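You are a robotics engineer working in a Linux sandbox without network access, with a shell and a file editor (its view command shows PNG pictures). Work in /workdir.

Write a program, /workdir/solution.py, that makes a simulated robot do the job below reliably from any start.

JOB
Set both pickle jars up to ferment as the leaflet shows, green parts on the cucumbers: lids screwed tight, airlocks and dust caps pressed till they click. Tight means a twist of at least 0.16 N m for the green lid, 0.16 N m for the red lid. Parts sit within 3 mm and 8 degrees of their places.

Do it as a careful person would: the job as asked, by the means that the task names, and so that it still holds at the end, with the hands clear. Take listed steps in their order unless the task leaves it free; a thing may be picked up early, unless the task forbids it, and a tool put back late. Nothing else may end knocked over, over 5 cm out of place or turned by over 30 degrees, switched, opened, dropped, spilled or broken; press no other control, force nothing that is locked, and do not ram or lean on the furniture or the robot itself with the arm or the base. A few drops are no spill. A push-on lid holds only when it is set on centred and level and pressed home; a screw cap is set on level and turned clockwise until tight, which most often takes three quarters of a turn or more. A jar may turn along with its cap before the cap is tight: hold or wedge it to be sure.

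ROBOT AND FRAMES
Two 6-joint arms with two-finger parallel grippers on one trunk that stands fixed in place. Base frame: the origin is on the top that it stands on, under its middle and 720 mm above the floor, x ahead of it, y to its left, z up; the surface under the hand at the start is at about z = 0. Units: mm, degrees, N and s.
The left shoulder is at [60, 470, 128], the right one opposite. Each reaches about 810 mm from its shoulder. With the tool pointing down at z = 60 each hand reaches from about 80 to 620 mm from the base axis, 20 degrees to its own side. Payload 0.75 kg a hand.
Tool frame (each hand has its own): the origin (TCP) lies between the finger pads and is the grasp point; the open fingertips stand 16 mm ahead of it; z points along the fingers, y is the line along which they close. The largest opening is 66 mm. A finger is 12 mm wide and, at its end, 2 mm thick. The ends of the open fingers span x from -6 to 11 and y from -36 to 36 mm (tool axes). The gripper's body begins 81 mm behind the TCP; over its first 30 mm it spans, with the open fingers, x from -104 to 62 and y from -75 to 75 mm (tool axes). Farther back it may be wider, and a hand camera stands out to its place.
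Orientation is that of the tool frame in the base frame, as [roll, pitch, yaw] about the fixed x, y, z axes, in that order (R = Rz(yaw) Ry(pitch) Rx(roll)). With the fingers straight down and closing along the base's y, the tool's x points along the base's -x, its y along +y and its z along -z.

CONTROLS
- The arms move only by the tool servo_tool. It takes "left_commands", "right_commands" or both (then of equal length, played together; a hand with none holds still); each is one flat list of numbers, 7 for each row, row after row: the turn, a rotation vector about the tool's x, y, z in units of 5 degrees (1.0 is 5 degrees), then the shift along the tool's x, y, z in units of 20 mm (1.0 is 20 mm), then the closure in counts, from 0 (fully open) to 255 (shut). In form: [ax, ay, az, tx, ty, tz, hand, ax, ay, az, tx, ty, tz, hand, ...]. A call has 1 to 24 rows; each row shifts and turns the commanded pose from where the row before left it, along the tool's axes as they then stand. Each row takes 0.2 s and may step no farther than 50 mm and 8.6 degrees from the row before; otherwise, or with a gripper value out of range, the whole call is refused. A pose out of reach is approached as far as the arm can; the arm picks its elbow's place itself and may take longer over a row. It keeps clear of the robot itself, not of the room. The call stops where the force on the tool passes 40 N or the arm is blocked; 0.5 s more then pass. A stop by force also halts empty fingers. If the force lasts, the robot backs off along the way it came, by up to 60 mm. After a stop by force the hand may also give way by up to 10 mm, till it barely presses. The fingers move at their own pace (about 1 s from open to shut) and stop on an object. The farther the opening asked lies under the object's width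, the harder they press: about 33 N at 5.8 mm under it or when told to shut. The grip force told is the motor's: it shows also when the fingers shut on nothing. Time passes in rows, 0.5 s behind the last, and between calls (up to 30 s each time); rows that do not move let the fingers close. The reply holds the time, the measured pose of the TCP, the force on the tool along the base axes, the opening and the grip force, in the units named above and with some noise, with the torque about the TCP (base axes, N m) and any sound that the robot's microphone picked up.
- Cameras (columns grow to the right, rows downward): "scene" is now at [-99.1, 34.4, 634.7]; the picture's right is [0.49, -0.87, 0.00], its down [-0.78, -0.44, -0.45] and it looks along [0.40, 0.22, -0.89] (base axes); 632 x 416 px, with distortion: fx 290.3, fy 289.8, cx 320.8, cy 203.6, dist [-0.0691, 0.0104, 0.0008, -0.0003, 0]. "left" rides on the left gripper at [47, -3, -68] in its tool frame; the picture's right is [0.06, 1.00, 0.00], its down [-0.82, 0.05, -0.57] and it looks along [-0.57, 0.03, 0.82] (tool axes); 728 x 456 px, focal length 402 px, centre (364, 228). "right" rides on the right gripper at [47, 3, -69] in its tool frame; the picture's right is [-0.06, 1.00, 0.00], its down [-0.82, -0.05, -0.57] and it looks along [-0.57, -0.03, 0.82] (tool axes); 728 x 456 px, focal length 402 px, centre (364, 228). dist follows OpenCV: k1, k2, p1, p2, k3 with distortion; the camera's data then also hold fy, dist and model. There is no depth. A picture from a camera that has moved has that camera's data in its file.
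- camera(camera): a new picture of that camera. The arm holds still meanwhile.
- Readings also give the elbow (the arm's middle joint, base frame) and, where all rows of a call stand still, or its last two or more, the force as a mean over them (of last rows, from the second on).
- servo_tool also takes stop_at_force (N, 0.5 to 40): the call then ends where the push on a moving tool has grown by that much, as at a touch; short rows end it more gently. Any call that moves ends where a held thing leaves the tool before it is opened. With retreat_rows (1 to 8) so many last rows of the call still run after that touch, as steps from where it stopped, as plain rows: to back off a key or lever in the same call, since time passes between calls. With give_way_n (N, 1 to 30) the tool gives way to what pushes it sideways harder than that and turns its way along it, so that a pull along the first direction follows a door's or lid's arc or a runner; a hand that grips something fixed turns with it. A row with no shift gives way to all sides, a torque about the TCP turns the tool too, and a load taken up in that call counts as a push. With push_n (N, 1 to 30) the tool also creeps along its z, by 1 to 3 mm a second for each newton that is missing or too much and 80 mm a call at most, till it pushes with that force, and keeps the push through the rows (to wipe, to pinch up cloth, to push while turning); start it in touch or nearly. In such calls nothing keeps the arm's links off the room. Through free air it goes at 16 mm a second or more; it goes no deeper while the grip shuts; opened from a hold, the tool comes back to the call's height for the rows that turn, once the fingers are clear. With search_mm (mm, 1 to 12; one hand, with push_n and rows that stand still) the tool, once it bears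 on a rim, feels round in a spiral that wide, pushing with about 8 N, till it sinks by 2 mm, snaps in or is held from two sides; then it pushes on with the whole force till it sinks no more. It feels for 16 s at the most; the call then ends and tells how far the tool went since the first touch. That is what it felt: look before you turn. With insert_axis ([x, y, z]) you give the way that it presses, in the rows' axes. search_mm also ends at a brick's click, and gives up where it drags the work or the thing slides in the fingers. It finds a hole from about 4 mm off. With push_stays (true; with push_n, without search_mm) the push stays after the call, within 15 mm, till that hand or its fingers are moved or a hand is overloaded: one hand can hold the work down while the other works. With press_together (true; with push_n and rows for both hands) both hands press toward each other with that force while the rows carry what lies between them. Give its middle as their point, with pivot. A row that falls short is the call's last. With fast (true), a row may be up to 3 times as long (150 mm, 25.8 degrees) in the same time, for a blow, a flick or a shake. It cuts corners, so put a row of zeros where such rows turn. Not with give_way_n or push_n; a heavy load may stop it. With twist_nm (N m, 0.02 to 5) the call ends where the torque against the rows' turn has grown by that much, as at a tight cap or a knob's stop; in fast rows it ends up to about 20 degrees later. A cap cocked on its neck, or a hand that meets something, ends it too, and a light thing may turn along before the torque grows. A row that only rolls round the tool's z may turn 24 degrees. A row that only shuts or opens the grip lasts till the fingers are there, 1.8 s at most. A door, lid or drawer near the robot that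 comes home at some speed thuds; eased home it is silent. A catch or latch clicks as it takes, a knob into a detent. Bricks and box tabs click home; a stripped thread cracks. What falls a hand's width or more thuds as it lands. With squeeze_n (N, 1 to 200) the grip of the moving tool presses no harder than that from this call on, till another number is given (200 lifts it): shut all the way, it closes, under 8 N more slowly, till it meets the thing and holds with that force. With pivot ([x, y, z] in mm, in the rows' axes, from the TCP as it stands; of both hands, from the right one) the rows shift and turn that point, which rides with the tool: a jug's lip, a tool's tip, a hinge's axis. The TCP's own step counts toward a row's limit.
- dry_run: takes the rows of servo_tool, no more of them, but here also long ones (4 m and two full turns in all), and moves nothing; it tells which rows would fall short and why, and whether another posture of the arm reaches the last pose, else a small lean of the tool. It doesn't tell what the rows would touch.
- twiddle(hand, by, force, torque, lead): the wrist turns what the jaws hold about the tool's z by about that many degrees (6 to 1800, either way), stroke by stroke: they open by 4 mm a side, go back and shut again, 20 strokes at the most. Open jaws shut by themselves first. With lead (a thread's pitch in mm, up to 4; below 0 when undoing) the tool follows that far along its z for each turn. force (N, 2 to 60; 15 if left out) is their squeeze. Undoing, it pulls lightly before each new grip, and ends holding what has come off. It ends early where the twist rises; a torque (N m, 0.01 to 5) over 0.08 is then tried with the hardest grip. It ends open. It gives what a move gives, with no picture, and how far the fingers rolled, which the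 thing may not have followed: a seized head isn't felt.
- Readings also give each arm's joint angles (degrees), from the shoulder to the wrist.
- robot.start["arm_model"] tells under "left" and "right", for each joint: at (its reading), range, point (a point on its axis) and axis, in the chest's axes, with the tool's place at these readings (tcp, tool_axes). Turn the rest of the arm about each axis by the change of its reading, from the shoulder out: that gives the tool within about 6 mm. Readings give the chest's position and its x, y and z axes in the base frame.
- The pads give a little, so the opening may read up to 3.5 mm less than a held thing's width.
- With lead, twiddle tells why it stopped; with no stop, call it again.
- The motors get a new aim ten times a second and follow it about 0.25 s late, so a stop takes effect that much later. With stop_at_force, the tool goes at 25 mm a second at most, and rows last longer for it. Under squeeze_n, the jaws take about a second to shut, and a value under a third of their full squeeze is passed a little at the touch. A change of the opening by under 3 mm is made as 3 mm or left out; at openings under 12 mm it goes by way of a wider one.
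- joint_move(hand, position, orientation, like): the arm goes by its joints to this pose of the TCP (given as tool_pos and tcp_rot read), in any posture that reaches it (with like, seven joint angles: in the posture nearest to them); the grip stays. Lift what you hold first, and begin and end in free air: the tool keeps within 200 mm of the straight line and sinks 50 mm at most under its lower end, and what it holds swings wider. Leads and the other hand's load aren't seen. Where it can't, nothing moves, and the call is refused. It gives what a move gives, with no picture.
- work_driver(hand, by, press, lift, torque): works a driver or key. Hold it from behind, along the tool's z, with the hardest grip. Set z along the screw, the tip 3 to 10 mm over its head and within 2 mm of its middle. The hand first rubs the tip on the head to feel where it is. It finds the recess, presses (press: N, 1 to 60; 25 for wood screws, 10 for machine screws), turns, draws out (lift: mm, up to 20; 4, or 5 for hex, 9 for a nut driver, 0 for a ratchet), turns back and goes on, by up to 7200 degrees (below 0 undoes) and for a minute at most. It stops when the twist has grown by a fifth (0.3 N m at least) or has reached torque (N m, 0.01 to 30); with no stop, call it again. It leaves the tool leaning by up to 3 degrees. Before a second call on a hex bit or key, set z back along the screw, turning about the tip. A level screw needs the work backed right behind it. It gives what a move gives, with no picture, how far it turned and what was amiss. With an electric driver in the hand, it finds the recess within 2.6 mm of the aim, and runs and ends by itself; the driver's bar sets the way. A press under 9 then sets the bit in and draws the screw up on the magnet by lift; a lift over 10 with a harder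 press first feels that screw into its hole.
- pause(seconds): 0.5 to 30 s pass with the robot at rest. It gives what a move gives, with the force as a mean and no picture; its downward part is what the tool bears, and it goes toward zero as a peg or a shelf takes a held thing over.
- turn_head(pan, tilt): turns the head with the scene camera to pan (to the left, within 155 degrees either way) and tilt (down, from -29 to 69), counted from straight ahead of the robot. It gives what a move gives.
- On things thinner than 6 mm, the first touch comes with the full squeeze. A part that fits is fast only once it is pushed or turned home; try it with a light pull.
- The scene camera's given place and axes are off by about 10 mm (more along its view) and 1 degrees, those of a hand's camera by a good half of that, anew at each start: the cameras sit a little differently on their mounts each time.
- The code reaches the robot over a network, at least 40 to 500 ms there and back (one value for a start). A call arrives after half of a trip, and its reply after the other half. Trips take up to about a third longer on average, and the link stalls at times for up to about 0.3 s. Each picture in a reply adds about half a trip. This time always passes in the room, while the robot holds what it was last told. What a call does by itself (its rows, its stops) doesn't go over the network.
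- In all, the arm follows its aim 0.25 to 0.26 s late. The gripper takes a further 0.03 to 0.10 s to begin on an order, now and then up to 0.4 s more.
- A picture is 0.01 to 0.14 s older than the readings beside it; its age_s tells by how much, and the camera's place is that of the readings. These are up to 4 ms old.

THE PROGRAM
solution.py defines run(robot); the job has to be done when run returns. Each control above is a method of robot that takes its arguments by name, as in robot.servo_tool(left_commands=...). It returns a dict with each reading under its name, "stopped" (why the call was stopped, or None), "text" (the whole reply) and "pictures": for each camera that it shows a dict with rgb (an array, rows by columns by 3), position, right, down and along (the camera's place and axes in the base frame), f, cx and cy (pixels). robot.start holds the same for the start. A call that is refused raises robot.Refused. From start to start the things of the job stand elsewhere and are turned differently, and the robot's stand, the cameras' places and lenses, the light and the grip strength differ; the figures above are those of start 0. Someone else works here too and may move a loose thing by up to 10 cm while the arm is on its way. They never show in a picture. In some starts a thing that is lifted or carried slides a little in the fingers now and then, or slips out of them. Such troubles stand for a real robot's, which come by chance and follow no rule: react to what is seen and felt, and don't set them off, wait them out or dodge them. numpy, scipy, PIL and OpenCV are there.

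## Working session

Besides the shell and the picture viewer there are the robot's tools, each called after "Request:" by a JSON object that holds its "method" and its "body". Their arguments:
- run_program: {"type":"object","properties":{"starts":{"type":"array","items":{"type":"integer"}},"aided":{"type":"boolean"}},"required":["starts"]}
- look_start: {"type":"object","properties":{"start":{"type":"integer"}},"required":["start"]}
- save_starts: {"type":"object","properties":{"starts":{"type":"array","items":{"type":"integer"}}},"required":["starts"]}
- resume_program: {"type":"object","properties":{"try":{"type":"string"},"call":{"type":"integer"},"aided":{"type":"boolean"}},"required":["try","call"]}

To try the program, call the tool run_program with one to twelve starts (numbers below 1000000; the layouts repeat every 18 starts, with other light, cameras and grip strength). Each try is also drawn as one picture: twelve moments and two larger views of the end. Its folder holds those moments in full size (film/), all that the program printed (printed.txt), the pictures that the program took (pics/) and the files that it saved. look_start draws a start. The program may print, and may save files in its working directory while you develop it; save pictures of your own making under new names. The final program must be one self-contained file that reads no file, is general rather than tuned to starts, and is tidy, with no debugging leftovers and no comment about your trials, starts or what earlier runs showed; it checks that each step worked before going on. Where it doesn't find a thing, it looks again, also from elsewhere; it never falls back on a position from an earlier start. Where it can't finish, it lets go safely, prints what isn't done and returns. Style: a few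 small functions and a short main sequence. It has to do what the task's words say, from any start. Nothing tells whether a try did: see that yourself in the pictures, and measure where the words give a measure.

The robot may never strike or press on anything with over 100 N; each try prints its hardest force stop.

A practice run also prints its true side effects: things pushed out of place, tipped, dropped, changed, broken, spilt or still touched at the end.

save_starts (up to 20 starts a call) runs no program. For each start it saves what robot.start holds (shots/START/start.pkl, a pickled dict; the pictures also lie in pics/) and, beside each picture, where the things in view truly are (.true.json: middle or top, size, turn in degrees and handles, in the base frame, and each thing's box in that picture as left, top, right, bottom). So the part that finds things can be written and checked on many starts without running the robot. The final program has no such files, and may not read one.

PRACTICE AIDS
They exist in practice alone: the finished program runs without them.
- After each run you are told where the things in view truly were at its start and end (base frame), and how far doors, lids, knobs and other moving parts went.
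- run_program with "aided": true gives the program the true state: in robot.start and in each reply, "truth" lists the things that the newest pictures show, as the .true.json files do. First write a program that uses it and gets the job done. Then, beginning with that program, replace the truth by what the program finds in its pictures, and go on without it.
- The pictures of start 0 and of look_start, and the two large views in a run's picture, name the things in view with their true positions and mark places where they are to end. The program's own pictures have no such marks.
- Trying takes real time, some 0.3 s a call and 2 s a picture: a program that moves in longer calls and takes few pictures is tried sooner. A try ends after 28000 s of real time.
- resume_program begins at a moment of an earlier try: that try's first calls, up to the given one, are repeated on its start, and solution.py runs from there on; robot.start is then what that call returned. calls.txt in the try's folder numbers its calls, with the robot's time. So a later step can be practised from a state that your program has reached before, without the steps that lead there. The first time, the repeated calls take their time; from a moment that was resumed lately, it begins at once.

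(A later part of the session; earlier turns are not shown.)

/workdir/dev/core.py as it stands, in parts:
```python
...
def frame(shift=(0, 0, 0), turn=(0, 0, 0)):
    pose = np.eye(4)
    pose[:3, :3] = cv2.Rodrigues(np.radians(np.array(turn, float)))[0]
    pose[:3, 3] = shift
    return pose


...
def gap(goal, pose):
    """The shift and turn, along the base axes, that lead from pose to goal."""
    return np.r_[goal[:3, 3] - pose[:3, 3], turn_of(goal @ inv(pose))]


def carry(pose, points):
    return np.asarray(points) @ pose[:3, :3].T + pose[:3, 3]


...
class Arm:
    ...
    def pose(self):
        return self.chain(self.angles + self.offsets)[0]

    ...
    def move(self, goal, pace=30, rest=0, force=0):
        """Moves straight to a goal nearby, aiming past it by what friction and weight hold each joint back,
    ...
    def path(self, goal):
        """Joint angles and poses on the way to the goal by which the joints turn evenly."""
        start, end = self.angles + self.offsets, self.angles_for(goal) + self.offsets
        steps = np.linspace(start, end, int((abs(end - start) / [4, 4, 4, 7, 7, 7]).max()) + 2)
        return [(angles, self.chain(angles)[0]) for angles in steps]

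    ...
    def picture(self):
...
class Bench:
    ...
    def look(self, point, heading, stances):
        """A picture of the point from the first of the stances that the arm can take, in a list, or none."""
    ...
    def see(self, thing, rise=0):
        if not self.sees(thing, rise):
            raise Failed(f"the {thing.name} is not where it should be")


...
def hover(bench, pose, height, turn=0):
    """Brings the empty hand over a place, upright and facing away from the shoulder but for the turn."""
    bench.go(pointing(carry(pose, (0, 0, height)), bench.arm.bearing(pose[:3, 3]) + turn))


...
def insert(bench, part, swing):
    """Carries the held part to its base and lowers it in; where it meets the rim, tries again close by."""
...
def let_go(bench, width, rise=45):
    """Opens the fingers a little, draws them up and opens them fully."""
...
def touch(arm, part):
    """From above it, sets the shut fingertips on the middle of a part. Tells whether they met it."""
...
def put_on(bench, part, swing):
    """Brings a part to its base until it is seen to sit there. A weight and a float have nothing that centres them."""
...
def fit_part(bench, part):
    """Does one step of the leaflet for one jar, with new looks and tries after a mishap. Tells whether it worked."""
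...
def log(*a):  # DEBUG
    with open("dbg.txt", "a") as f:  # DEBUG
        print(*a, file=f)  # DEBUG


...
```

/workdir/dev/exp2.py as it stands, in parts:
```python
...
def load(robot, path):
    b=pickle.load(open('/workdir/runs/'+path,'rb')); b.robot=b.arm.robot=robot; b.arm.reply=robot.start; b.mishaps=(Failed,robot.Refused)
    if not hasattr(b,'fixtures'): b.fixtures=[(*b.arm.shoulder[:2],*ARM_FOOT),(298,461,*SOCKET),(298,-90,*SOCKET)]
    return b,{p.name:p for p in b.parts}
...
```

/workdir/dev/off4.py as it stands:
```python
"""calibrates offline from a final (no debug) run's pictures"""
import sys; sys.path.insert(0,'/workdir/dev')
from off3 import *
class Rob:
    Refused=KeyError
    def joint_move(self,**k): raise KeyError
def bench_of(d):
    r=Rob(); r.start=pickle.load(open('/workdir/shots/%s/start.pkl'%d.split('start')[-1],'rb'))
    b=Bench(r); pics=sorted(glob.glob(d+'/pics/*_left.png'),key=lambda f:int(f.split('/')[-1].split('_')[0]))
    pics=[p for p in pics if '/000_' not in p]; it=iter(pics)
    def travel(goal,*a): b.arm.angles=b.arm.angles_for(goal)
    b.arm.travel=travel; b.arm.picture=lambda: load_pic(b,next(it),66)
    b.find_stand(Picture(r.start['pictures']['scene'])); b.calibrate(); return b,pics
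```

```bash
cd /workdir && sed -n 850,1300p dev/core.py
```

```text
        """Of (cost, pose) options, a cheap pose that leaves room around the hand and can be left upward."""
        arm = self.arm
        rated = [(cost - 3 * min(room, 10), k) for k, (cost, pose) in enumerate(options)
                 if (room := self.clearance(pose, but)) > 0]
        for pose in (options[k][1] for _, k in sorted(rated)):
            if arm.reaches(raised(pose, rise)) and arm.reaches(pose) and not arm.meets_itself(pose):
                return pose
        raise Failed("the hand finds no way to get there")

    def go(self, goal):
        """Takes the hand to the goal, over whatever stands near its way."""
        level, points, (x, y, radius, top) = 0, self.hand_points(), self.obstacles().T
        for _, pose in self.arm.path(goal):
            at = carry(pose, points)[..., None]
            ground = np.where(np.hypot(at[:, 0] - x, at[:, 1] - y) < radius + 25, top, 0).clip(LOW_PARTS)
            level = max(level, pose[2, 3] + (ground + 12 - at[:, 2]).max())
        self.arm.travel(goal, level, 15 if self.held else 40)

    def see_held(self):
        """Finds how the held part lies in the fingers now."""
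        arm, part = self.arm, self.held
        picture = arm.picture()
        if not arm.holds:
            raise Failed(f"the {part.name} is not in the fingers")
        part.pose, tip = arm.pose @ self.in_hand, arm.pose @ frame(TIP)
        held_length = part.top - carry(inv(self.in_hand), TIP)[2]
        slid = np.array([raised(tip @ frame((x, 0, 0), (0, pitch, 0)) @ inv(tip) @ part.pose, -drop)
                         for x, drop, pitch in grid(span(5, 1), np.arange(-4.5, held_length + 3, 1.5), span(18, 3))])
        fits = []
        for bonus, trials, tries in ((0.1, part.nearby(2, 1), 1), (0, slid, 20)):
            part.pose = arm.pose @ self.in_hand
            fits.append((self.measure(part, [picture], trials, FREE, tries) + bonus, part.pose))
        match, part.pose = best_of(fits)
        show(self, picture, [part], "held" if match >= 0.55 else "heldbad")  # DEBUG
        if match < 0.55:
            raise Failed(f"the {part.name} lies askew in the fingers")
        self.in_hand = inv(arm.pose) @ part.pose
        log("   in hand", self.in_hand[:3, 3].round(2), np.degrees(self.in_hand[:3, 2]).round(1), arm.opening)  # DEBUG
        return picture

    def sees(self, thing, rise=0):
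        """Looks at a thing from where the hand is, and tells whether it is within a few millimetres of where it was."""
        picture, before = self.arm.picture(), thing.pose
        trials = thing.nearby(6, 1, rise, 4 if thing.kind in ("jar", "stand") or tilt_of(before) > 45 else 0)
        match = self.measure(thing, [picture], trials, (2, 2, 0.5 + rise / 3, 0.01, 0.01, 2))
        show(self, picture, [thing], "see")  # DEBUG
        log("   AT", thing.name, thing.pose[:3, 3].round(2), round(match, 2))  # DEBUG
        self.last = picture  # DEBUG
        if match < MATCH:
            thing.pose = before
        return match >= MATCH

    def see(self, thing, rise=0):
        if not self.sees(thing, rise):
            raise Failed(f"the {thing.name} is not where it should be")


# ---------------------------------------------------------------- handling

# A push makes the soft arm slide outward, and a cap is tipped so that its near edge goes over the rim first:
# so these parts are aimed that much short of the middle. Then come the further shifts to try, back and aside.
AIM_SHORT, CAP_TILT = dict(lid=0.6, airlock=0.2, cap=1.1), 7
HOPS = [(0, 0), (0.5, 0), (0, 0.8), (0, -0.8), (-0.9, 0), (1.3, 0), (-1.5, 0)]


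def base_of(bench, part):
    """The thing that a part goes onto."""
    kind = PARTS[part.kind].base
    return next((other for other in bench.parts if (other.kind, other.colour) == (kind, part.colour)), bench.stand)


def place_of(bench, part, height):
    """The pose of a part that high above the foot of its base."""
    side = {"green": POCKET_Y, "red": -POCKET_Y}[part.colour] if part.kind == "jar" else 0
    return base_of(bench, part).pose @ frame((0, side, height))


def hover(bench, pose, height, turn=0):
    """Brings the empty hand over a place, upright and facing away from the shoulder but for the turn."""
    bench.go(pointing(carry(pose, (0, 0, height)), bench.arm.bearing(pose[:3, 3]) + turn))


def grasps(part, facing):
    """(cost, pose) of the ways to take a part. The cheapest keep the hand upright throughout, and facing that way."""
    height, fallen = PARTS[part.kind].grip, tilt_of(part.pose) > 45
    for heading in range(0, 360, 90 if part.kind == "jar" else 15):
        for lean in FALLEN_LEANS if fallen else LEANS:
            for depth in (4, 0, -2) if fallen else (0,):
                rise = max(height, part.top / 2) if fallen else height + 5 * abs(np.sin(np.radians(lean)))
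                tool = part.pose @ pointing((0, 0, rise), heading, lean) @ frame((0, 0, depth) - TIP)
                if abs(tool[2, 1]) < 0.1:
                    slant, turn = max(abs(lean), 180 - tilt_of(tool)), abs(wrap(heading_of(tool) - facing))
                    yield slant + turn / 15 - 3 * depth, tool


def pick(bench, part, swing):
    """Takes a loose part and lifts it a little."""
    arm, spec = bench.arm, PARTS[part.kind]
    in_jar = part.kind == "weight" and part.pose[2, 3] > LOW_PARTS
    options = list(grasps(part, arm.bearing(part.middle) + swing))
    grip = inv(part.pose) @ bench.choose(options, 70, [part, base_of(bench, part)] if in_jar else [part])
    bench.go(part.pose @ grip @ frame((0, 0, -50)))
    log("PICK", part.name, "heading", heading_of(part.pose @ grip).round(), "tilt", (180 - tilt_of(part.pose @ grip)).round(), "own", (180 - tilt_of(grip)).round(), "room", np.round(bench.clearance(part.pose @ grip, [part])))  # DEBUG
    bench.see(part)
    if in_jar:
        arm.grip(spec.width + 7)
    goal = part.pose @ grip
    arm.settle(goal @ frame((0, 0, spec.grip - part.top - 6)), 1.2, TIP)
    arm.move(goal, 8)
    arm.settle(goal, 0.6, TIP)
    arm.grip(0)
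    bench.held, bench.in_hand, bench.taken_at = part, inv(arm.pose) @ part.pose, part.pose
    log("  gripped", arm.opening, arm.reply["left_grip_force"], gap(arm.pose @ frame(TIP), goal @ frame(TIP)).round(1))  # DEBUG
    arm.move(raised(goal, 30), 8)
    bench.see_held()


def lower(arm, goal, tip, start, end):
    """Steps the tool down from start to end, in mm above the goal. Gives the height at which it met something."""
    free_push = -np.inf
    for step, height in enumerate(np.linspace(start, end, int((start - end) / 1.9) + 2)[1:]):
        arm.move(raised(goal, height), 4, rest=2)
        reached = gap(arm.pose @ frame(tip), goal @ frame(tip))[2]
        log("     h", height.round(1), gap(arm.pose @ frame(tip), goal @ frame(tip))[:3].round(1), arm.push)  # DEBUG
        if step < 2:
            free_push = max(free_push, arm.push)
        elif arm.push > free_push + 4 and reached > height + 0.3 or reached > height + 4.5:
            return reached
    return None


def aim_at(bench, part, turn):
    """Looks at the held part and past it, and gives the tool's pose that seats it, and whether its base showed."""
    base, picture = base_of(bench, part), bench.see_held()
    before = base.pose
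    seen = base.kind == "airlock" and bench.measure(base, [picture], base.nearby(1.5, 0.5), LEVEL) > MATCH
    log("   around", [(t.kind, round(float(matched(picture, t.edges(picture.pose[:3, 3], [part]), inv(picture.pose) @ t.pose)), 2)) for t in (bench.stand, base)])  # DEBUG
    show(bench, picture, [base], "past")  # DEBUG
    base.pose = base.pose if seen else before
    return place_of(bench, part, PARTS[part.kind].seat) @ turn @ inv(bench.in_hand), seen


def seating(bench, part, swing):
    """The tool's pose that seats the held part with room around the hand. A jar is turned as little as it can be."""
    spec, options = PARTS[part.kind], []
    seat = place_of(bench, part, spec.seat)
    facing = bench.arm.bearing(seat[:3, 3]) + swing
    for turn in range(0, 360, 90 if part.kind == "jar" else 10):
        pose = seat @ frame(turn=(0, 0, turn))
        tool = pose @ inv(bench.in_hand)
        cost = turn_of(pose @ inv(part.pose))[2] if part.kind == "jar" else wrap(heading_of(tool) - facing)
        options.append((abs(cost) / 10, tool))
    stack = [bench.stand] + [other for other in bench.placed if other.colour == part.colour]
    return bench.choose(options, spec.entry - spec.seat + 20, stack)


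def hangs_in(bench, part, turn, aim, depth):
    """Lowers the float into its cup as far as the fingers can follow, and centres it. Tells whether it went in."""
    arm, fingers = bench.arm, carry(inv(bench.in_hand), bench.finger_tips())
    end = depth + 1.5 - fingers[norm(fingers[:, :2], axis=1) < 32, 2].min()
    met = lower(arm, aim, bench.in_hand[:3, 3], depth + 7, end)
    if met is not None and met > end + 4:
        return False
    goal, seen = aim_at(bench, part, turn)
    if not seen:
        raise Failed("the airlock is not where it should be")
    arm.settle(raised(goal, end if met is None else met + 1), 0.4, bench.in_hand[:3, 3])
    return True


def goes_in(bench, part, goal, aim, depth):
    """Lowers the held part until it meets something, and levels a cap. Tells whether that was its seat."""
    arm, tip = bench.arm, bench.in_hand[:3, 3]
    met = lower(arm, aim, tip, depth + 7, -7)
    if met is None:
        raise Failed(f"the {part.name} meets nothing at its place")
    if met > min(depth / 2, 4):
        return False
    if part.kind == "cap":
        arm.move(frame(gap(arm.pose @ frame(tip), goal @ frame(tip))[:3] * (1, 1, 0)) @ goal, 2, rest=2)
        log("     levelled", gap(arm.pose @ frame(tip), goal @ frame(tip)).round(1), arm.push)  # DEBUG
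    return True


def insert(bench, part, swing):
    """Carries the held part to its base and lowers it in; where it meets the rim, tries again close by."""
    arm, spec, planned = bench.arm, PARTS[part.kind], seating(bench, part, swing)
    depth, turn = spec.entry - spec.seat, inv(place_of(bench, part, spec.seat)) @ planned @ bench.in_hand
    bench.go(raised(planned, depth + 16))
    for back, aside in HOPS:
        goal, tip = aim_at(bench, part, turn)[0], bench.in_hand[:3, 3]
        if norm(gap(goal, planned)[3:]) > 20:
            raise Failed(f"the {part.name} has turned in the fingers")
        shift = np.cross((0, 0, back + AIM_SHORT.get(part.kind, 0)), goal[:3, 1]) + aside * goal[:3, 1]
        aim = frame(shift) @ goal @ frame(tip, (0, -CAP_TILT * (part.kind == "cap"), 0)) @ frame(-tip)
        arm.settle(raised(aim, depth + 7), 0.6, tip)
        if hangs_in(bench, part, turn, aim, depth) if part.kind == "float" else goes_in(bench, part, goal, aim, depth):
            return
        log("   HOP", back, aside)  # DEBUG
        arm.move(raised(goal, depth + 14), 6)
    raise Failed(f"the {part.name} does not go in")


def let_go(bench, width, rise=45):
    """Opens the fingers a little, draws them up and opens them fully."""
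    arm = bench.arm
    if bench.held:
        bench.held.pose = arm.pose @ bench.in_hand
    pose, bench.held = arm.pose, None
    arm.move(raised(pose, 0.5), 4)
    arm.grip(width)
    arm.move(raised(pose, min(rise, arm.headroom(pose))), 8)
    arm.anchor()
    arm.grip(66)


def find_on_base(bench, part, height):
    """Looks, if need be from other sides, for the part about that high on its base."""
    place = place_of(bench, part, height)
    for turn, rise in ((0, 1.5), (50, 1.5), (-30, 9)):
        part.pose = place
        hover(bench, place, part.top + 55, turn)
        if bench.sees(part, rise):
            if part.kind == "float":
                bench.sees(base_of(bench, part), rise)
                place = place_of(bench, part, height)  # DEBUG
            log("  SEAT", part.name, gap(part.pose, place).round(1)); truth(bench.last, part)  # DEBUG
            return
    raise Failed(f"the {part.name} is not to be seen on its place")


def sits(bench, part, height, play=5):
    """Whether the part was last seen that high on its base, and within so much play of its middle."""
    miss = gap(part.pose, place_of(bench, part, height))[:3]
    return norm(miss) < 5 and norm(miss[:2]) < play


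def press(arm, most):
    """Pushes down harder and harder, from where the tool stands. Tells whether something clicked."""
    pose = arm.pose
    for force in np.arange(6, most + 1, 2):
        if arm.clicked or arm.pose[2, 3] < pose[2, 3] - 4:
            break
        arm.move(pose, 2, rest=3, force=force)
        log("     press", force, gap(arm.pose, pose)[:3].round(1), arm.push)  # DEBUG
    return arm.clicked


def touch(arm, part):
    """From above it, sets the shut fingertips on the middle of a part. Tells whether they met it."""
    face = PARTS[part.kind].face[0]
    goal = pointing(carry(part.pose, (0, 0, face)), arm.bearing(part.pose[:3, 3])) @ frame(-TIP)
    start = part.top - face + 7
    arm.grip(0)
    arm.move(raised(goal, start + 6), 12)
    arm.settle(raised(goal, start), 0.6, TIP)
    return lower(arm, goal, TIP, start, -6) is not None


def click_home(bench, part):
    """Presses a part home, unless it has clicked already."""
    if bench.arm.clicked:
        return
    hover(bench, part.pose, part.top + 55)
    bench.see(part, 3)
    clicked = touch(bench.arm, part) and press(bench.arm, 36)
    let_go(bench, 0)
    if not clicked:
        raise Failed(f"the {part.name} does not click")


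def centre(bench, part):
    """Draws the float, which hangs loose on the airlock's tube, to the middle."""
    arm, way = bench.arm, gap(base_of(bench, part).pose, part.pose)[:3] * (1, 1, 0)
    if touch(arm, part):
        start = arm.pose  # DEBUG
        arm.settle(frame(1.2 * way) @ raised(arm.pose, -1), 0.6, TIP)
        log("   DRAG", way.round(1), gap(arm.pose @ frame(TIP), start @ frame(TIP))[:3].round(1), arm.push)  # DEBUG
    let_go(bench, 0)


def screw(bench, lid):
    """Turns the lid clockwise, stroke by stroke, until it takes well over the twist that is asked for."""
    arm, twists, firm = bench.arm, [], 0
    for _ in range(4):
        def grasp():
            return pointing(carry(lid.pose, (0, 0, PARTS["lid"].grip + TIP[2] + 1)), arm.bearing(lid.pose[:3, 3]) + 160)

        bench.go(raised(grasp(), 45))
        before = lid.pose  # DEBUG
        bench.see(lid, 4.5)
        log('   HALFDIFF', (gap(lid.pose, before)[:3] @ arm.pose[:3, :2] / 2).round(2))  # DEBUG
        arm.settle(raised(grasp(), 20), 1)
        arm.move(grasp(), 6)
        arm.settle(grasp(), 0.6)
        arm.grip(0)
        if abs(arm.opening - PARTS["lid"].width) > 4:
            raise Failed(f"the {lid.name} is not in the fingers")
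        goal, twist = grasp(), 0
        while arm.angles[5] > arm.limits[5, 0] + 20 and firm < 4 and twist < 2 * TIGHT:
            goal = goal @ frame(turn=(0, 0, np.interp(twist, (0.3 * TIGHT, 1.3 * TIGHT), (8, 2.5))))
            goal[2, 3] = arm.pose[2, 3] - (2 if twist > TIGHT / 2 else 0.5)
            arm.move(goal, rest=2)
            twists.append(arm.twist)
            twist = arm.twist - np.median(twists[:20])
            firm += twist > 1.5 * TIGHT
            log("     turn", arm.angles[5].round(), round(twist, 2), arm.twist, gap(arm.pose, grasp())[:3].round(1), arm.push)  # DEBUG
        lid.pose = raised(lid.pose, arm.pose[2, 3] - grasp()[2, 3])
        let_go(bench, 66)
        if firm >= 4 or twist >= 2 * TIGHT:
            return
    raise Failed(f"the {lid.name} does not get tight")


def set_down(bench, place, margin):
    """Lowers the held part onto a place on the ground, or as near as the hand gets, turned as suits it, and lets go."""
    arm, part, options = bench.arm, bench.held, []
    for turn, roll in grid(range(0, 360, 30), range(0, 360, 15)):
        pose = part.moved(frame(turn=(0, 0, turn)), place) @ frame(turn=(0, 0, roll)) @ inv(bench.in_hand)
        cost = norm(turn_of(pose @ inv(arm.pose))) / 10 + 200 * abs(pose[2, 1])
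        options += [(cost + 3 * short, raised(pose, short)) for short in range(0, 60, 12)]
    goal = bench.choose(options, margin + 10)
    bench.go(raised(goal, margin + 5))
    arm.settle(raised(goal, margin), 0.6, TIP)
    lower(arm, goal, TIP, margin, -10)
    let_go(bench, arm.opening + 7)


def bring(bench, part, swing):
    """Takes a loose part and sets it on its base. One that is upside down is only tipped over."""
    if tilt_of(part.pose) > 135:
        tipped = frame((*part.middle[:2], bench.ground(part.middle))) @ part.rest(48)
        pick(bench, part, swing)
        set_down(bench, tipped, 12)
        raise Failed(f"the {part.name} was upside down")
    hover(bench, place_of(bench, part, PARTS[part.kind].entry), 130 if part.kind == "jar" else 55)
    bench.see(base_of(bench, part), 1.5 * (part.kind != "jar"))
    pick(bench, part, swing)
    bench.arm.sounds = ""
    insert(bench, part, swing)
    if part.kind == "airlock":
        press(bench.arm, 24)
    let_go(bench, bench.arm.opening + 7)


def recover(bench):
    """Gets the hand free and empty, setting a held part back where it was taken from."""
    arm, margin = bench.arm, 12
    if bench.held and arm.holds:
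        arm.move(raised(arm.pose, min(25, arm.headroom(arm.pose))), 6)
        try:
            bench.see_held()
        except Failed:
            margin = 35
    if bench.held and arm.holds:
        set_down(bench, bench.taken_at, margin)
    else:
        let_go(bench, arm.opening + 7)


def put_on(bench, part, swing):
    """Brings a part to its base until it is seen to sit there. A weight and a float have nothing that centres them."""
    height = PARTS[part.kind].seat
    if part.pose is None:
        find_on_base(bench, part, height)
    for play in (1.7, 1.7, 1.7, 2, 2.5, 3):
        if sits(bench, part, height, play if part.kind in ("weight", "float") else 5):
            return
        if part.kind == "float" and sits(bench, part, height):
            centre(bench, part)
        else:
            bring(bench, part, swing)
        find_on_base(bench, part, height)
    raise Failed(f"the {part.name} does not sit on its place")


def look_again(bench, kind):
    """Finds all things afresh, and looks closely at the loose parts of this kind."""
    bench.survey()
    for part in bench.parts:
        if part.kind == kind != "jar" and part not in bench.placed and part.pose is not None:
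            bench.examine(part)


def fit_part(bench, part):
    """Does one step of the leaflet for one jar, with new looks and tries after a mishap. Tells whether it worked."""
    home, bench.arm.sounds = PARTS[part.kind].home, ""
    for attempt, swing in enumerate((0, 0, 0, 45, -45, 90, -90, 0)):
        try:
            if attempt:
                recover(bench)
                look_again(bench, part.kind)
            if part not in bench.placed:
                put_on(bench, part, swing)
                bench.placed.append(part)
            if part.kind in FINISH:
                FINISH[part.kind](bench, part)
                find_on_base(bench, part, home)
            if sits(bench, part, home):
                return True
            raise Failed(f"the {part.name} is not home")
        except bench.mishaps as mishap:
            print(f"{part.name}, try {attempt + 1}: {mishap}")
            log("MISHAP", part.name, attempt, mishap, bench.arm.reply["time_s"], bench.arm.opening)  # DEBUG
            scene(bench)  # DEBUG
    recover(bench)
    return False


FINISH = dict(lid=screw, airlock=click_home, cap=click_home)


def look_around(bench):
    """Finds the stand, calibrates the hand's camera on it and finds the parts; failing that, looks from elsewhere."""
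    robot, start = bench.robot, bench.arm.pose
    scene = robot.start["pictures"]["scene"]
    for pan, tilt in HEAD_TURNS:
        try:
            bench.find_stand(Picture(scene))
            pictures = bench.calibrate()
            bench.read_labels(pictures)
            bench.survey(pictures)
            bench.fixtures += [(*part.pose[:2, 3], *SOCKET) for part in bench.parts
                               if part.kind == "airlock" and part.pose is not None]
            return
        except bench.mishaps as mishap:
            reason = mishap
            log("MISHAP look", reason)  # DEBUG
            bench.arm.offsets, bench.arm.mount = np.zeros(6), bench.arm.read_mount
            bench.arm.travel(start, 0)
            robot.turn_head(pan=pan, tilt=tilt)
            scene = robot.camera(camera="scene")["pictures"]["scene"]
    raise reason


def give_up(bench):
    """Lowers what the hand still holds until it rests on something, and lets go."""
    arm = bench.arm
    with suppress(*bench.mishaps):
        if bench.held and arm.holds:
            lower(arm, arm.pose, TIP, 0, -arm.pose[2, 3])
        let_go(bench, arm.opening + 7)


def run(robot):
    bench = Bench(robot)
    to_do = list(bench.parts)
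    try:
        look_around(bench)
        for part in bench.parts:
            save(bench, part.name)  # DEBUG
```

```bash
cd /workdir && cat dev/exp4.py; cat dev/exp2.py | head -60; cat dev/build.py; cat /tmp/fl.py; ls
```

```text
import pickle, dbg2, core, time
from core import *
from exp2 import load
def off(b,p): return gap(p.pose,place_of(b,p,38))[:3].round(1)
def flo(robot):
    b,P=load(robot,'044_start200/state_green_float.pkl'); arm=b.arm
    for name in ('green float','red float'):
        p=P[name]; log('=== STEP',name); fit_part(b,p); base=base_of(b,p)
        for want in ((2.8,0),(0,0),(0,2.8),(0,0),(-2.8,0),(0,0),(0,-2.8),(0,0)):
            base.pose=frame((*want,0))@base.pose; o=gap(p.pose,base.pose)[:2].round(1); keep=frame((-want[0],-want[1],0))@base.pose
            centre(b,p); base.pose=keep
            find_on_base(b,p,38); log('RESULT want',want,'was off by',o,'now at',off(b,p))
    save(b,'caps')
def caps(robot):
    b,P=load(robot,'044_start200/state_green_float.pkl'); arm=b.arm
    for name in ('green cap','red cap'):
        part=P[name]; log('=== STEP',name); spec=PARTS['cap']; base=base_of(b,part); depth=7
        trials=[(x,y) for x in (1,1.6,0.4,2.3,3) for y in (0,0.6,-0.6,0)]+[(-0.4,0),(-0.4,0),(1.3,1.2),(1.3,-1.2)]
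        for back,aside in trials:
            if not b.held:
                hover(b, place_of(b, part, spec.entry), 55); b.see(base,1.5); pick(b,part,0)
                seat=place_of(b,part,spec.seat)
                tool=pointing((0,0,0),arm.bearing(seat[:3,3])); turn=inv(seat)@frame(seat[:3,3],(0,0,turn_of(tool@b.in_hand)[2]))
                planned=seat@turn@inv(b.in_hand); b.go(raised(planned,depth+16))
            goal,tip=aim_at(b,part,turn)[0],b.in_hand[:3,3]
            bk=np.cross((0,0,1),goal[:3,1])
            tipped=frame(back*bk+aside*goal[:3,1])@goal@frame(tip,(0,-7,0))@frame(-tip)
            arm.settle(raised(tipped,depth+7),0.6,tip)
            track=[]; mv=arm.move
            def move(*a,**k):
                mv(*a,**k); g=gap(arm.pose@frame(tip),goal@frame(tip))[:3]; track.append((g@bk,g@goal[:3,1],g[2]))
            arm.move=move; met=lower(arm,tipped,tip,depth+7,-7); del arm.move
            t=np.array(track); near=t[np.argmin(abs(t[:,2]-9.5))]; near2=t[np.argmin(abs(t[:,2]-7.5))]
            log('RESULT',name,back,aside,'at',near.round(1),near2.round(1),'met',None if met is None else round(met,1),'lean',round(180-tilt_of(goal)))
            arm.move(raised(goal,depth+14),6)
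            b.see_held()
            if abs(np.degrees(b.in_hand[0,2]))>10: recover(b)
        if b.held: recover(b)
def rel(b,c,pics,what):
    a=Thing('airlock',c); a.pose=[p for p in b.parts if p.name==c+' airlock'][0].pose; keep=b.held
    cap=[p for p in b.parts if p.name==c+' cap'][0]
    b.held=cap if cap.pose[2,3]>150 else None
    ma=b.measure(a,pics,a.nearby(3,1,1.5),(2,2,1,.01,.01,2))
    f=Thing('float',c); f.pose=a.pose@frame((0,0,38))
    mf=b.measure(f,pics,f.nearby(3.5,0.5),(2,2,.01,.01,.01,2))
    for p in pics: dbg2.show(b,p,[a,f],what)
    b.held=keep
    tr=pics[-1].truth; tr=tr['things'] if isinstance(tr,dict) else tr or []
    T={t['name'].split()[-1]:np.array(t['centre']) for t in tr if 'yaw' in t and np.hypot(*(np.array(t['centre'][:2])-a.pose[:2,3]))<30}
    log('RESULT',c,what,gap(f.pose,a.pose)[:2].round(1),round(ma,2),round(mf,2),'true',(T['float']-T['airlock'])[:2] if 'float' in T and 'airlock' in T else None)
def top(b,c,what):
    a=[p for p in b.parts if p.name==c+' airlock'][0]
    hover(b,a.pose,133); rel(b,c,[b.arm.picture()],what)
def side(b,c,what):
    a=[p for p in b.parts if p.name==c+' airlock'][0]; m=carry(a.pose,(0,0,50))
    rel(b,c,sum((b.look(m,h,[(130,35),(150,30),(170,25),(200,10)]) for h in ((-10,60) if c=='green' else (-30,40))),[]),what)
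def jolt(robot):
    b,P=load(robot,'044_start200/state_green_float.pkl'); arm=b.arm
    for name in ('green float','red float'): fit_part(b,P[name])
    for c in ('green','red'):
        part=P[c+' cap']; top(b,c,'top0'); side(b,c,'side0')
        for k in range(3):
            hover(b,place_of(b,part,78),55); b.see(base_of(b,part),1.5); pick(b,part,0); insert(b,part,0)
            recover(b); top(b,c,'onoff')
        put_on(b,part,0); b.placed.append(part); side(b,c,'set')
        click_home(b,part); side(b,c,'pressed')
import pickle, dbg2
from core import *
def load(robot, path):
    b=pickle.load(open('/workdir/runs/'+path,'rb')); b.robot=b.arm.robot=robot; b.arm.reply=robot.start; b.mishaps=(Failed,robot.Refused)
    if not hasattr(b,'fixtures'): b.fixtures=[(*b.arm.shoulder[:2],*ARM_FOOT),(298,461,*SOCKET),(298,-90,*SOCKET)]
    return b,{p.name:p for p in b.parts}
def hook(arm, goal, tip, depth, tilt=10):
    for back, height, t in ((2, 5.5, 1), (2, 3, 1), (2, 0.5, 1), (0.5, -1, 1), (-1, -2, 0.8), (-1, -3, 0.4), (0, -4, 0)):
        pose=raised(goal, depth + height) @ frame(tip) @ frame((back,0,0), (0, -tilt*t, 0)) @ frame(-tip)
        if height>5: arm.settle(pose,0.8,tip)
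        else: arm.move(pose, 4, rest=2)
        log("     k", height, gap(arm.pose @ frame(tip), goal @ frame(tip))[:3].round(1), arm.push, arm.reply['left_ft_force'][:2])
def capexp(robot):
    b,P=load(robot,'020_start1/state_green_cap.pkl'); arm=b.arm
    part=P['green cap']; spec=PARTS['cap']; base=base_of(b,part)
    hover(b, place_of(b, part, spec.entry), 55); b.see(base,1.5)
    pick(b,part,0)
    seat, depth = place_of(b, part, spec.seat), spec.entry - spec.seat
    tool=pointing((0,0,0),arm.bearing(seat[:3,3])); seat=frame(seat[:3,3],(0,0,turn_of(tool@b.in_hand)[2]))
    b.go(raised(seat @ inv(b.in_hand), depth + 16))
    save(b,'hover')
    for dx,dy in [(0,0),(1.2,0),(-1.2,0),(0,1.2),(0,-1.2),(1.2,1.2),(-1.2,-1.2),(-1.2,1.2),(1.2,-1.2),(0,2.2),(0,0)]:
        pic=b.see_held(); tip=b.in_hand[:3,3]
        old=base.pose; b.measure(base,[pic],shifts(2,0.5),(2,2,0.01,0.01,0.01,0.01)); new=base.pose; base.pose=old
        goal=frame(gap(new,old)[:3])@seat@inv(b.in_hand)@frame((dx,dy,0))
        log('TRIAL',dx,dy)
        hook(arm,goal,tip,depth)
        met=lower(arm,goal,tip,depth-4,-7)
        log('RESULT',dx,dy,met)
        arm.move(raised(goal, depth + 14), 4)
def capexp2(robot):
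    b,P=load(robot,'020_start1/state_green_cap.pkl'); arm=b.arm
    part=P['green cap']; spec=PARTS['cap']; base=base_of(b,part)
    hover(b, place_of(b, part, spec.entry), 55); b.see(base,1.5)
    pick(b,part,0)
    seat, depth = place_of(b, part, spec.seat), spec.entry - spec.seat
    tool=pointing((0,0,0),arm.bearing(seat[:3,3])); seat=frame(seat[:3,3],(0,0,turn_of(tool@b.in_hand)[2]))
    b.go(raised(seat @ inv(b.in_hand), depth + 16))
    for tilt in (7,0,10):
      for dx,dy in [(0,0),(0.8,0),(1.6,0),(0.8,1),(0.8,-1),(0,1),(0,-1),(-0.8,0)] if tilt else [(0,0)]*4:
        pic=b.see_held(); tip=b.in_hand[:3,3]
        old=base.pose; b.measure(base,[pic],shifts(3,0.5),(2,2,0.01,0.01,0.01,0.01)); new=base.pose; base.pose=old
        level=frame(gap(new,old)[:3])@seat@inv(b.in_hand)
        goal=level@frame(tip)@frame((dx,dy,0),(0,-tilt,0))@frame(-tip)
        log('TRIAL',tilt,dx,dy)
        arm.settle(raised(goal,depth+7),0.6,tip)
        met=lower(arm,goal,tip,depth+7,-7)
        log('RESULT',tilt,dx,dy,round(met,1),'at',(inv(level@frame(tip))@arm.pose@frame(tip))[:2,3].round(1))
        arm.move(raised(level, depth + 14), 4)
"""build.py debug|final : writes /workdir/solution.py"""
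import sys,re
src=open('/workdir/dev/core.py').read()
if sys.argv[1]=='final':
    src=''.join(l for l in src.splitlines(True) if not l.rstrip().endswith('# DEBUG')).rstrip()+'\n'
    src=re.sub(r'\n{4,}','\n\n\n',src)
else:
    src="import sys; sys.path.insert(0,'/workdir/dev')\nimport dbg2\nfrom core import *\n"
open('/workdir/solution.py','w').write(src)
import sys; sys.path.insert(0,'/workdir/dev')
from off4 import *
for d in sorted(glob.glob(f'/workdir/runs/{sys.argv[1]}_*'))[int(sys.argv[2])::2]:
    b,pics=bench_of(d); out={'green':[],'red':[]}
    for c,y in (('green',55),('red',-55)):
        s=b.stand.pose[:3,3]+(0,y,0); B=b.arm.bearing(s); b.arm.angles=b.arm.angles_for(pointing(s+(0,0,240),B))
        for p in pics[-42:]:
            pos=np.array(json.load(open(p[:-3]+'json'))['position'])
            want=(pointing(s+(0,0,245),B)@b.arm.read_mount)[:3,3]
            if norm((pos-want)[:2])>30 or not 310<pos[2]<350: continue
            pic=load_pic(b,p,66); a=Thing('airlock',c); a.pose=frame(s+(0,0,116))
            ma=b.measure(a,[pic],a.nearby(6,1,1.5),(2,2,1,.01,.01,2)); res=[]
            if ma<0.75: continue
            for rise,sz in ((0,.01),(1.5,1)):
                f=Thing('float',c); f.pose=a.pose@frame((0,0,38))
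                mf=b.measure(f,[pic],f.nearby(6,1,rise),(2,2,sz,.01,.01,2)); res+=[*gap(f.pose,a.pose)[:2],mf]
            if res[2]>0.6: out[c].append('%s(%.1f,%.1f|%.1f,%.1f)'%(p.split('/')[-1][:-9],*res[:2],*res[3:5]))
    print(d[-3:],*[c[0]+' '+' '.join(v) for c,v in out.items()],sep='\n    ')
dev
pics
runs
shots
solution.py
start0
```

```bash
cd /workdir && ls runs | tail -20 && ls runs/047_start307 && tail -90 runs/047_start307/calls.txt | cut -c1-220 && sed -n 1300,1330p dev/core.py
```

```text
044_start207
044_start208
044_start209
044_start210
044_start211
045_start200
046_start200
047_start300
047_start301
047_start302
047_start303
047_start304
047_start305
047_start306
047_start307
047_start308
047_start309
047_start310
047_start311
049_start200
calls.txt
film
film.png
pics
printed.txt
solution.py
838 1085.6 s servo_tool
839 1086.7 s servo_tool
840 1088.6 s servo_tool
841 1089.5 s joint_move
842 1091.4 s servo_tool
843 1092.5 s servo_tool
844 1093.6 s servo_tool
845 1093.7 s camera
846 1096.0 s servo_tool
847 1096.8 s servo_tool
848 1097.0 s camera
849 1097.4 s dry_run
850 1100.3 s servo_tool
851 1101.6 s servo_tool
852 1101.8 s camera
853 1103.4 s servo_tool
854 1104.4 s servo_tool
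855 1105.3 s servo_tool
856 1106.3 s servo_tool
857 1107.2 s servo_tool
858 1108.1 s servo_tool
859 1109.0 s servo_tool
860 1109.9 s servo_tool
861 1110.8 s servo_tool
862 1111.7 s servo_tool
863 1112.5 s servo_tool
864 1114.5 s servo_tool
865 1116.4 s servo_tool
866 1116.6 s camera
867 1117.1 s dry_run
868 1122.7 s servo_tool
869 1123.8 s servo_tool
870 1124.7 s servo_tool
871 1124.8 s camera
872 1126.2 s servo_tool
873 1127.1 s servo_tool
874 1128.0 s servo_tool
875 1129.3 s servo_tool
876 1130.6 s servo_tool
877 1131.9 s servo_tool
878 1133.2 s servo_tool
879 1134.4 s servo_tool
880 1136.1 s servo_tool
881 1137.4 s servo_tool
882 1138.7 s servo_tool
883 1140.0 s servo_tool
884 1142.1 s servo_tool
885 1143.0 s servo_tool
886 1144.2 s servo_tool
887 1146.1 s servo_tool
888 1147.0 s joint_move
889 1148.3 s servo_tool
890 1149.4 s servo_tool
891 1150.4 s servo_tool
892 1150.5 s camera
893 1151.8 s servo_tool
894 1152.8 s servo_tool
895 1153.0 s camera
896 1155.0 s servo_tool
897 1156.1 s servo_tool
898 1157.0 s servo_tool
899 1158.0 s servo_tool
900 1158.9 s servo_tool
901 1159.8 s servo_tool
902 1160.7 s servo_tool
903 1161.5 s servo_tool
904 1162.4 s servo_tool
905 1163.3 s servo_tool
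906 1164.2 s servo_tool
907 1166.1 s servo_tool
908 1167.4 s servo_tool
909 1168.7 s servo_tool
910 1169.9 s servo_tool
911 1171.4 s servo_tool
912 1172.7 s servo_tool
913 1174.2 s servo_tool
914 1175.7 s servo_tool
915 1177.2 s servo_tool
916 1178.7 s servo_tool
917 1180.2 s servo_tool
918 1181.6 s servo_tool
919 1182.7 s servo_tool
920 1184.6 s servo_tool
921 1185.5 s joint_move
922 1187.4 s servo_tool
923 1188.5 s servo_tool
924 1189.4 s servo_tool
925 1189.5 s camera
926 1191.2 s servo_tool
927 1192.0 s servo_tool
            save(bench, part.name)  # DEBUG
            is_next = part is next(other for other in to_do if other.colour == part.colour)
            if is_next and fit_part(bench, part):
                to_do.remove(part)
        hover(bench, bench.board.pose, 330)
    except bench.mishaps as mishap:
        print("Stopped:", mishap)
        give_up(bench)
    print("Not done: " + ", ".join(part.name for part in to_do) if to_do else "Both jars are set up.")


def log(*a):  # DEBUG
    with open("dbg.txt", "a") as f:  # DEBUG
        print(*a, file=f)  # DEBUG


def show(b, pic, things, tag):  # DEBUG
    import dbg2; dbg2.show(b, pic, things, tag)  # DEBUG
def truth(pic, part):  # DEBUG
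    import dbg2; dbg2.truth(pic, part)  # DEBUG
def save(b, name):  # DEBUG
    import dbg2; dbg2.save(b, name)  # DEBUG
def lagfile(*a):  # DEBUG
    with open("lag.txt", "a") as f: print(*np.round(np.concatenate(a), 3), file=f)  # DEBUG
def scene(b):  # DEBUG
    import dbg2; dbg2.scene(b)  # DEBUG
```

```bash
cd /workdir && for d in runs/044_start20[0-7]; do echo == $d; awk '/STEP.*cap|PICK.*cap/{p=1} p' $d/dbg.txt | grep -E "PICK|levelled|press|HEARD|SEAT" | awk '{printf "%s;", $0} END{print ""}' | tr -s ' ' | sed 's/PICK/\nPICK/g' | cut -c1-600; done; grep -E "levelled|press|RESULT|HEARD" runs/049_start200/dbg.txt | tail -60
```

```text
== runs/044_start200

PICK green cap heading -15.0 tilt 0.0 own 0.0 room 22.0;
PICK green cap heading -15.0 tilt 0.0 own 0.0 room 25.0; levelled [-0.5 -1.1 -0.3 0.1 0.1 0.2] 0.82; SEAT green cap [ 0.1 -0. 1. -0. -0. -0. ]; press 6 [-0.1 0. -0. ] 10.66; press 8 [-0.1 0. -0.1] 13.25; press 10 [-0.4 0.1 -0.1] 12.6; press 12 [-0.5 0.1 -0.2] 15.93; press 14 [-0.7 0.3 -0.3] 17.08; press 16 [-0.9 0.2 -0.3] 18.54; HEARD snap; press 18 [-1. -0. -1.2] 20.38; SEAT green cap [ 0.2 -0.5 0.2 -0. -0. -0. ];
PICK red cap heading -75.0 tilt 1.0 own 0.0 room 25.0; levelled [-0.8 0.3 1. 0. -0.1 -0.1] -2.37; SEAT red cap [-0.7 0.2 0.5 0. -0. -0. ]; press 6 [ 0. 0.3 -0.3] 12.32; press 8 [ 0. 0.3 -0.3] 11.55; press 10 [-0.1 0.6 -0.3] 12.3; HEARD snap; press 12 [-0.1 0.8 -1.2] 15.78; SEAT red cap [-0.8 -0.1 0.3 0. -0. -0. ];
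== runs/044_start201

PICK green cap heading -15.0 tilt 0.0 own 0.0 room 26.0; levelled [-1.6 0.2 1.1 -0. -0.4 -0.1] -1.73; SEAT green cap [-0.3 -0.1 0.4 -0. -0. -0. ]; press 6 [-0.4 0.2 -0.2] 10.71; press 8 [-0.4 0.3 -0.3] 12.7; press 10 [-0.6 0.1 -0.3] 13.2; press 12 [-0.6 0.3 -0.4] 14.2; HEARD snap; press 14 [-0.8 0.3 -1.3] 16.75; SEAT green cap [ 0.5 0.2 -0.3 -0. -0. -0. ];
PICK red cap heading -75.0 tilt 0.0 own 0.0 room 25.0; levelled [ 0.3 -0.1 2.3 0. -0.1 0.2] -2.08; SEAT red cap [-0.2 -0.1 0.3 0. 0. -0. ]; press 6 [-0.4 0.3 0.1] 6.87; press 8 [-0.2 0.2 -0. ] 10.67; press 10 [-0.2 0.1 -0.1] 11.29; HEARD snap; press 12 [-0.4 0.5 -1.1] 11.96; SEAT red cap [ 0.1 -0. 0.2 0. -0. -0. ];
== runs/044_start202

PICK green cap heading -15.0 tilt 0.0 own 0.0 room 18.0; levelled [ 0.3 0.3 0.1 -0.2 -0.3 0.1] -0.12; SEAT green cap [-0. 0.3 0.5 -0. -0. -0. ]; press 6 [-0.3 0. -0.1] 8.95; press 8 [-0.5 -0.1 -0.2] 13.82; press 10 [-1.1 0.3 -0.1] 13.52; press 12 [-1.1 0.2 -0.2] 15.18; press 14 [-1.1 0.2 -0.2] 16.63; HEARD snap; press 16 [-1.3 0.1 -1.1] 18.56; SEAT green cap [-0.2 0.3 -0.2 -0. -0. -0. ];
PICK red cap heading -75.0 tilt 0.0 own 0.0 room 25.0;
PICK red cap heading -75.0 tilt 0.0 own 0.0 room 22.0; levelled [-0.1 -0. 1.4 -0.5 -0.2 0.2] -2.0; SEAT red cap [ 0.2 -0.6 -1.9 0. 0. -0. ]; press 6 [-0.3 0.3 -0.1] 12.71; press 8 [-0.4 0.4 -0.2] 13.24; press 10 [-0.6 0.4 -0.2] 12.83; press 12 [-0.6 0.5 -0.3] 15.11; HEARD snap; press 14 [-0.5 1. -1.2] 13.83; SEAT red cap [-0.6 0.2 0.1 0. -0. -0. ];
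== runs/044_start203

PICK green cap heading -15.0 tilt 0.0 own 0.0 room 16.0; levelled [-0.3 -0.1 0.9 -0.1 0.1 0. ] -1.68; SEAT green cap [-0.4 -0.4 -0.2 -0. -0. -0. ]; press 6 [ 0.2 0.3 -0.1] 9.57; press 8 [ 0.1 0.3 -0.1] 10.85; press 10 [-0.2 0.5 -0.2] 13.13; press 12 [-0.2 0.5 -0.3] 14.49; press 14 [-0.7 1.2 0. ] 16.86; press 16 [-0.7 1.2 0. ] 17.31; press 18 [-0.7 1.2 -0.1] 19.3; HEARD snap; press 20 [-0.9 1. -1.4] 21.09; SEAT green cap [-0.5 0. -0.4 -0. -0. -0. ];
PICK red cap heading -75.0 tilt 0.0 own 0.0 room 24.0; levelled [ 0.7 0.3 3. -0.3 -0. 0.1] -2.55; SEAT red cap [-0.4 0.3 0.4 -0. -0. -0. ]; press 6 [-0.1 0.5 0. ] 8.59; press 8 [-0.1 0.5 -0.2] 13.63; press 10 [-0.6 1.2 -0.2] 13.07; press 12 [-0.6 1.1 -0.2] 12.28; press 14 [-0.8 1.3 -0.3] 14.53; press 16 [-0.7 1.3 -0.4] 16.98; HEARD snap; press 18 [-0.4 1.1 -1.1] 19.2; SEAT red cap [-0.7 0.2 0.5 0. -0. -0. ];
== runs/044_start204

PICK green cap heading -15.0 tilt 0.0 own 0.0 room 12.0; levelled [ 0.3 -0.4 0.6 -0.1 -0.1 -0.1] 0.32; SEAT green cap [-0.2 -0. 0.7 -0. -0. -0.1]; press 6 [ 0. 0.2 -0.3] 10.23; press 8 [-0.1 0.2 -0.4] 13.1; press 10 [-0.3 0.4 -0.5] 14.95; press 12 [-0.6 0.7 -0.6] 16.58; HEARD snap; press 14 [-0.9 0.7 -1.5] 16.1; SEAT green cap [-0.5 -0. 0.2 -0. -0. -0. ];
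PICK red cap heading -75.0 tilt 0.0 own 0.0 room 22.0; levelled [ 0.5 0.2 1.4 -0.3 0.1 0. ] -0.41; SEAT red cap [-0.6 0.7 1.3 -0. -0. -0. ]; press 6 [-0.2 0.4 0. ] 9.82; press 8 [-0.4 0.6 -0.3] 13.67; press 10 [-0.5 0.8 -0.3] 12.79; press 12 [-0.7 0.8 -0.5] 14.12; press 14 [-0.9 1. -0.6] 14.88; press 16 [-1.4 1.4 -0.2] 17.69; press 18 [-1.5 1.4 -0.2] 18.41; press 20 [-1.6 1.7 -0.3] 18.38; press 22 [-1.6 1.5 -0.4] 20.95; HEARD snap; press 24 [-1.4 1.1 -1.6] 24.84; SEAT red cap [-0.9 1. 0.6 -0. -0. -0. ];
== runs/044_start205

PICK green cap heading -15.0 tilt 0.0 own 0.0 room 15.0; levelled [ 0.4 0.2 -0.1 -0.1 -0.3 0.2] -1.39; SEAT green cap [-0.3 0.2 0.1 -0. -0. -0. ]; HEARD snap; press 6 [-0.3 0.8 -1. ] 11.79; SEAT green cap [-0.8 0.2 0.1 -0. -0. -0. ];
PICK red cap heading -75.0 tilt 0.0 own 0.0 room 25.0; levelled [ 0.6 -1.1 1.1 -0.1 -0.1 0.3] -2.49; SEAT red cap [-0.3 0.4 0.2 -0. -0. -0. ]; press 6 [-0. 0.2 -0.1] 10.57; press 8 [-0.1 0.3 -0.2] 14.34; press 10 [-0.2 0.5 -0.3] 13.52; HEARD snap; press 12 [-0.5 0.7 -1.1] 15.36; SEAT red cap [-0.5 0. 0.1 -0. -0. -0. ];
== runs/044_start206

PICK green cap heading -15.0 tilt 0.0 own 0.0 room 22.0; levelled [ 0.3 -0.7 0.8 -0.1 -0.2 0.1] -0.55; SEAT green cap [-0.2 0.2 -0. 0. 0. 0. ]; press 6 [ 0.1 0.1 -0.1] 9.86; press 8 [ 0.1 0.1 -0.3] 13.39; HEARD snap; press 10 [-0.1 0.7 -1.2] 9.83; SEAT green cap [-0. 0.5 0.2 0. 0. -0. ];
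PICK red cap heading -75.0 tilt 0.0 own 0.0 room 26.0; levelled [ 0.5 -0.3 1.2 -0.1 -0.3 0.1] -1.36; SEAT red cap [-0.3 0.4 0.1 0. 0. 0. ]; press 6 [ 0.1 -0.1 -0.3] 11.34; press 8 [-0. -0. -0.3] 11.57; HEARD snap; press 10 [-0.3 0.4 -1.1] 12.42; SEAT red cap [-0.1 0.5 0.1 0. 0. 0. ];
== runs/044_start207

PICK green cap heading -15.0 tilt 0.0 own 0.0 room 20.0; levelled [ 0.8 -0.6 0.4 -0.1 -0.1 -0.1] -0.82; SEAT green cap [-0.2 0.3 0. -0. -0. -0. ]; press 6 [ 0.1 0.2 -0.2] 9.71; press 8 [ 0.1 0.3 -0.2] 11.26; HEARD snap; press 10 [-0.4 0.3 -1.2] 11.22; SEAT green cap [-0.1 0.3 0.1 -0. -0. -0.1];
PICK red cap heading -75.0 tilt 0.0 own 0.0 room 24.0; levelled [ 0. 0.7 2. -0.3 -0.1 0.4] -2.32; SEAT red cap [ 0.1 -0.2 0.2 0. 0. -0. ]; press 6 [-0. 0.1 -0.1] 12.56; press 8 [-0.2 0.4 -0.2] 13.41; press 10 [-0. 0.5 -0.3] 14.55; press 12 [-0.1 0.7 -0.4] 15.98; press 14 [-0.4 1.7 -0.4] 15.43; press 16 [-0.5 1.7 -0.5] 17.45; HEARD snap; press 18 [-0.7 1.4 -1.2] 18.27; SEAT red cap [-0.3 0.3 -0.2 -0. 0. -0. ];
RESULT green top0 [ 0.2 -0.6] 0.91 1.0 true [ 1. -1.]
RESULT green side0 [ 0.  -0.5] 0.81 1.0 true [ 1. -1.]
     levelled [-0.2 -0.4  1.  -0.1 -0.2 -0.1] 1.47
RESULT green onoff [ 0.9 -1.1] 0.94 1.0 true [ 1. -2.]
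     levelled [-0.1  0.7  0.6 -0.2 -0.2  0.1] -2.2
RESULT green onoff [ 1.3 -1.6] 0.9 1.0 true [ 2. -2.]
     levelled [ 0.9 -0.7  0.8  0.1 -0.3  0.2] 0.16
RESULT green onoff [ 1.4 -1.7] 0.87 1.0 true [ 2. -2.]
     levelled [-0.1  0.3  0.5  0.1 -0.1  0.2] -1.49
RESULT green set [-1.  -1.8] 0.89 0.86 true [ 2. -1.]
     press 6 [-0.1  0.1 -0. ] 8.49
     press 8 [-0.2  0.  -0.2] 13.2
     press 10 [-0.5  0.1 -0.2] 12.87
     press 12 [-0.6  0.2 -0.2] 14.71
     press 14 [-0.7  0.4 -0.2] 16.41
     press 16 [-0.9  0.5 -0.3] 18.63
     press 18 [-1.   0.5 -0.3] 20.28
      HEARD snap
     press 20 [-0.8  0.5 -1.3] 20.46
RESULT green pressed [-1.1 -1.7] 0.86 0.89 true [ 2. -1.]
RESULT red top0 [ 0.2 -0.5] 0.89 1.0 true [ 0. -1.]
RESULT red side0 [-3.4  0.1] 0.92 0.86 true [ 0. -1.]
     levelled [-0.4  1.   1.  -0.3 -0.3 -0.1] -1.95
RESULT red onoff [ 0.2 -0.5] 0.91 1.0 true [ 0. -1.]
```

```bash
cd /workdir
cat > dev/exp5.py <<'E'
import pickle, dbg2, core, time
from core import *
from exp2 import load
def true_off(b,c,pic):
    a=[p for p in b.parts if p.name==c+' airlock'][0]
    tr=pic.truth; tr=tr['things'] if isinstance(tr,dict) else tr or []
    T={t['name'].split()[-1]:np.array(t['centre']) for t in tr if 'yaw' in t and np.hypot(*(np.array(t['centre'][:2])-a.pose[:2,3]))<30}
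    return {k:T[k][:2].tolist() for k in ('float','airlock','cap') if k in T}
def peek(b,c,what):
    a=[p for p in b.parts if p.name==c+' airlock'][0]; m=carry(a.pose,(0,0,50))
    pics=b.look(m,0,[(130,35),(150,30),(170,25),(200,10)])
    np.savez('peek_%s_%s.npz'%(c,what),rgb=pics[0].rgb,pose=pics[0].pose,airlock=a.pose)
    log('RESULT',c,what,true_off(b,c,pics[0]))
def push(b,c,part,most,gain):
    arm=b.arm; hover(b,part.pose,part.top+55); b.see(part,3); touch(arm,part)
    start=aim=arm.pose
    for force in np.arange(6,most+1,2):
        aim=frame(gap(start,arm.pose)[:3]*(gain,gain,0))@aim
        arm.move(aim,2,rest=3,force=force)
        log('     press',force,gap(arm.pose,start)[:3].round(1),arm.reply['left_ft_force'],'aim',gap(aim,start)[:2].round(1))
    log('   under load',true_off(b,c,arm.picture()))
    let_go(b,0)
def main(robot):
    b,P=load(robot,'044_start200/state_green_float.pkl'); arm=b.arm
    for name in ('green float','red float'): fit_part(b,P[name])
    for c in ('red','green'):
        part=P[c+' cap']; peek(b,c,'before')
        put_on(b,part,0); b.placed.append(part); peek(b,c,'set')
        for k,gain in enumerate((0.7,0.7,0.7,0,0,0)):
            push(b,c,part,28,gain); peek(b,c,'push%d_%s'%(k,gain))
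E
cat > solution.py <<'E'
import sys; sys.path.insert(0,'/workdir/dev')
import exp5
run=exp5.main
E
```

```text
(no output)
```

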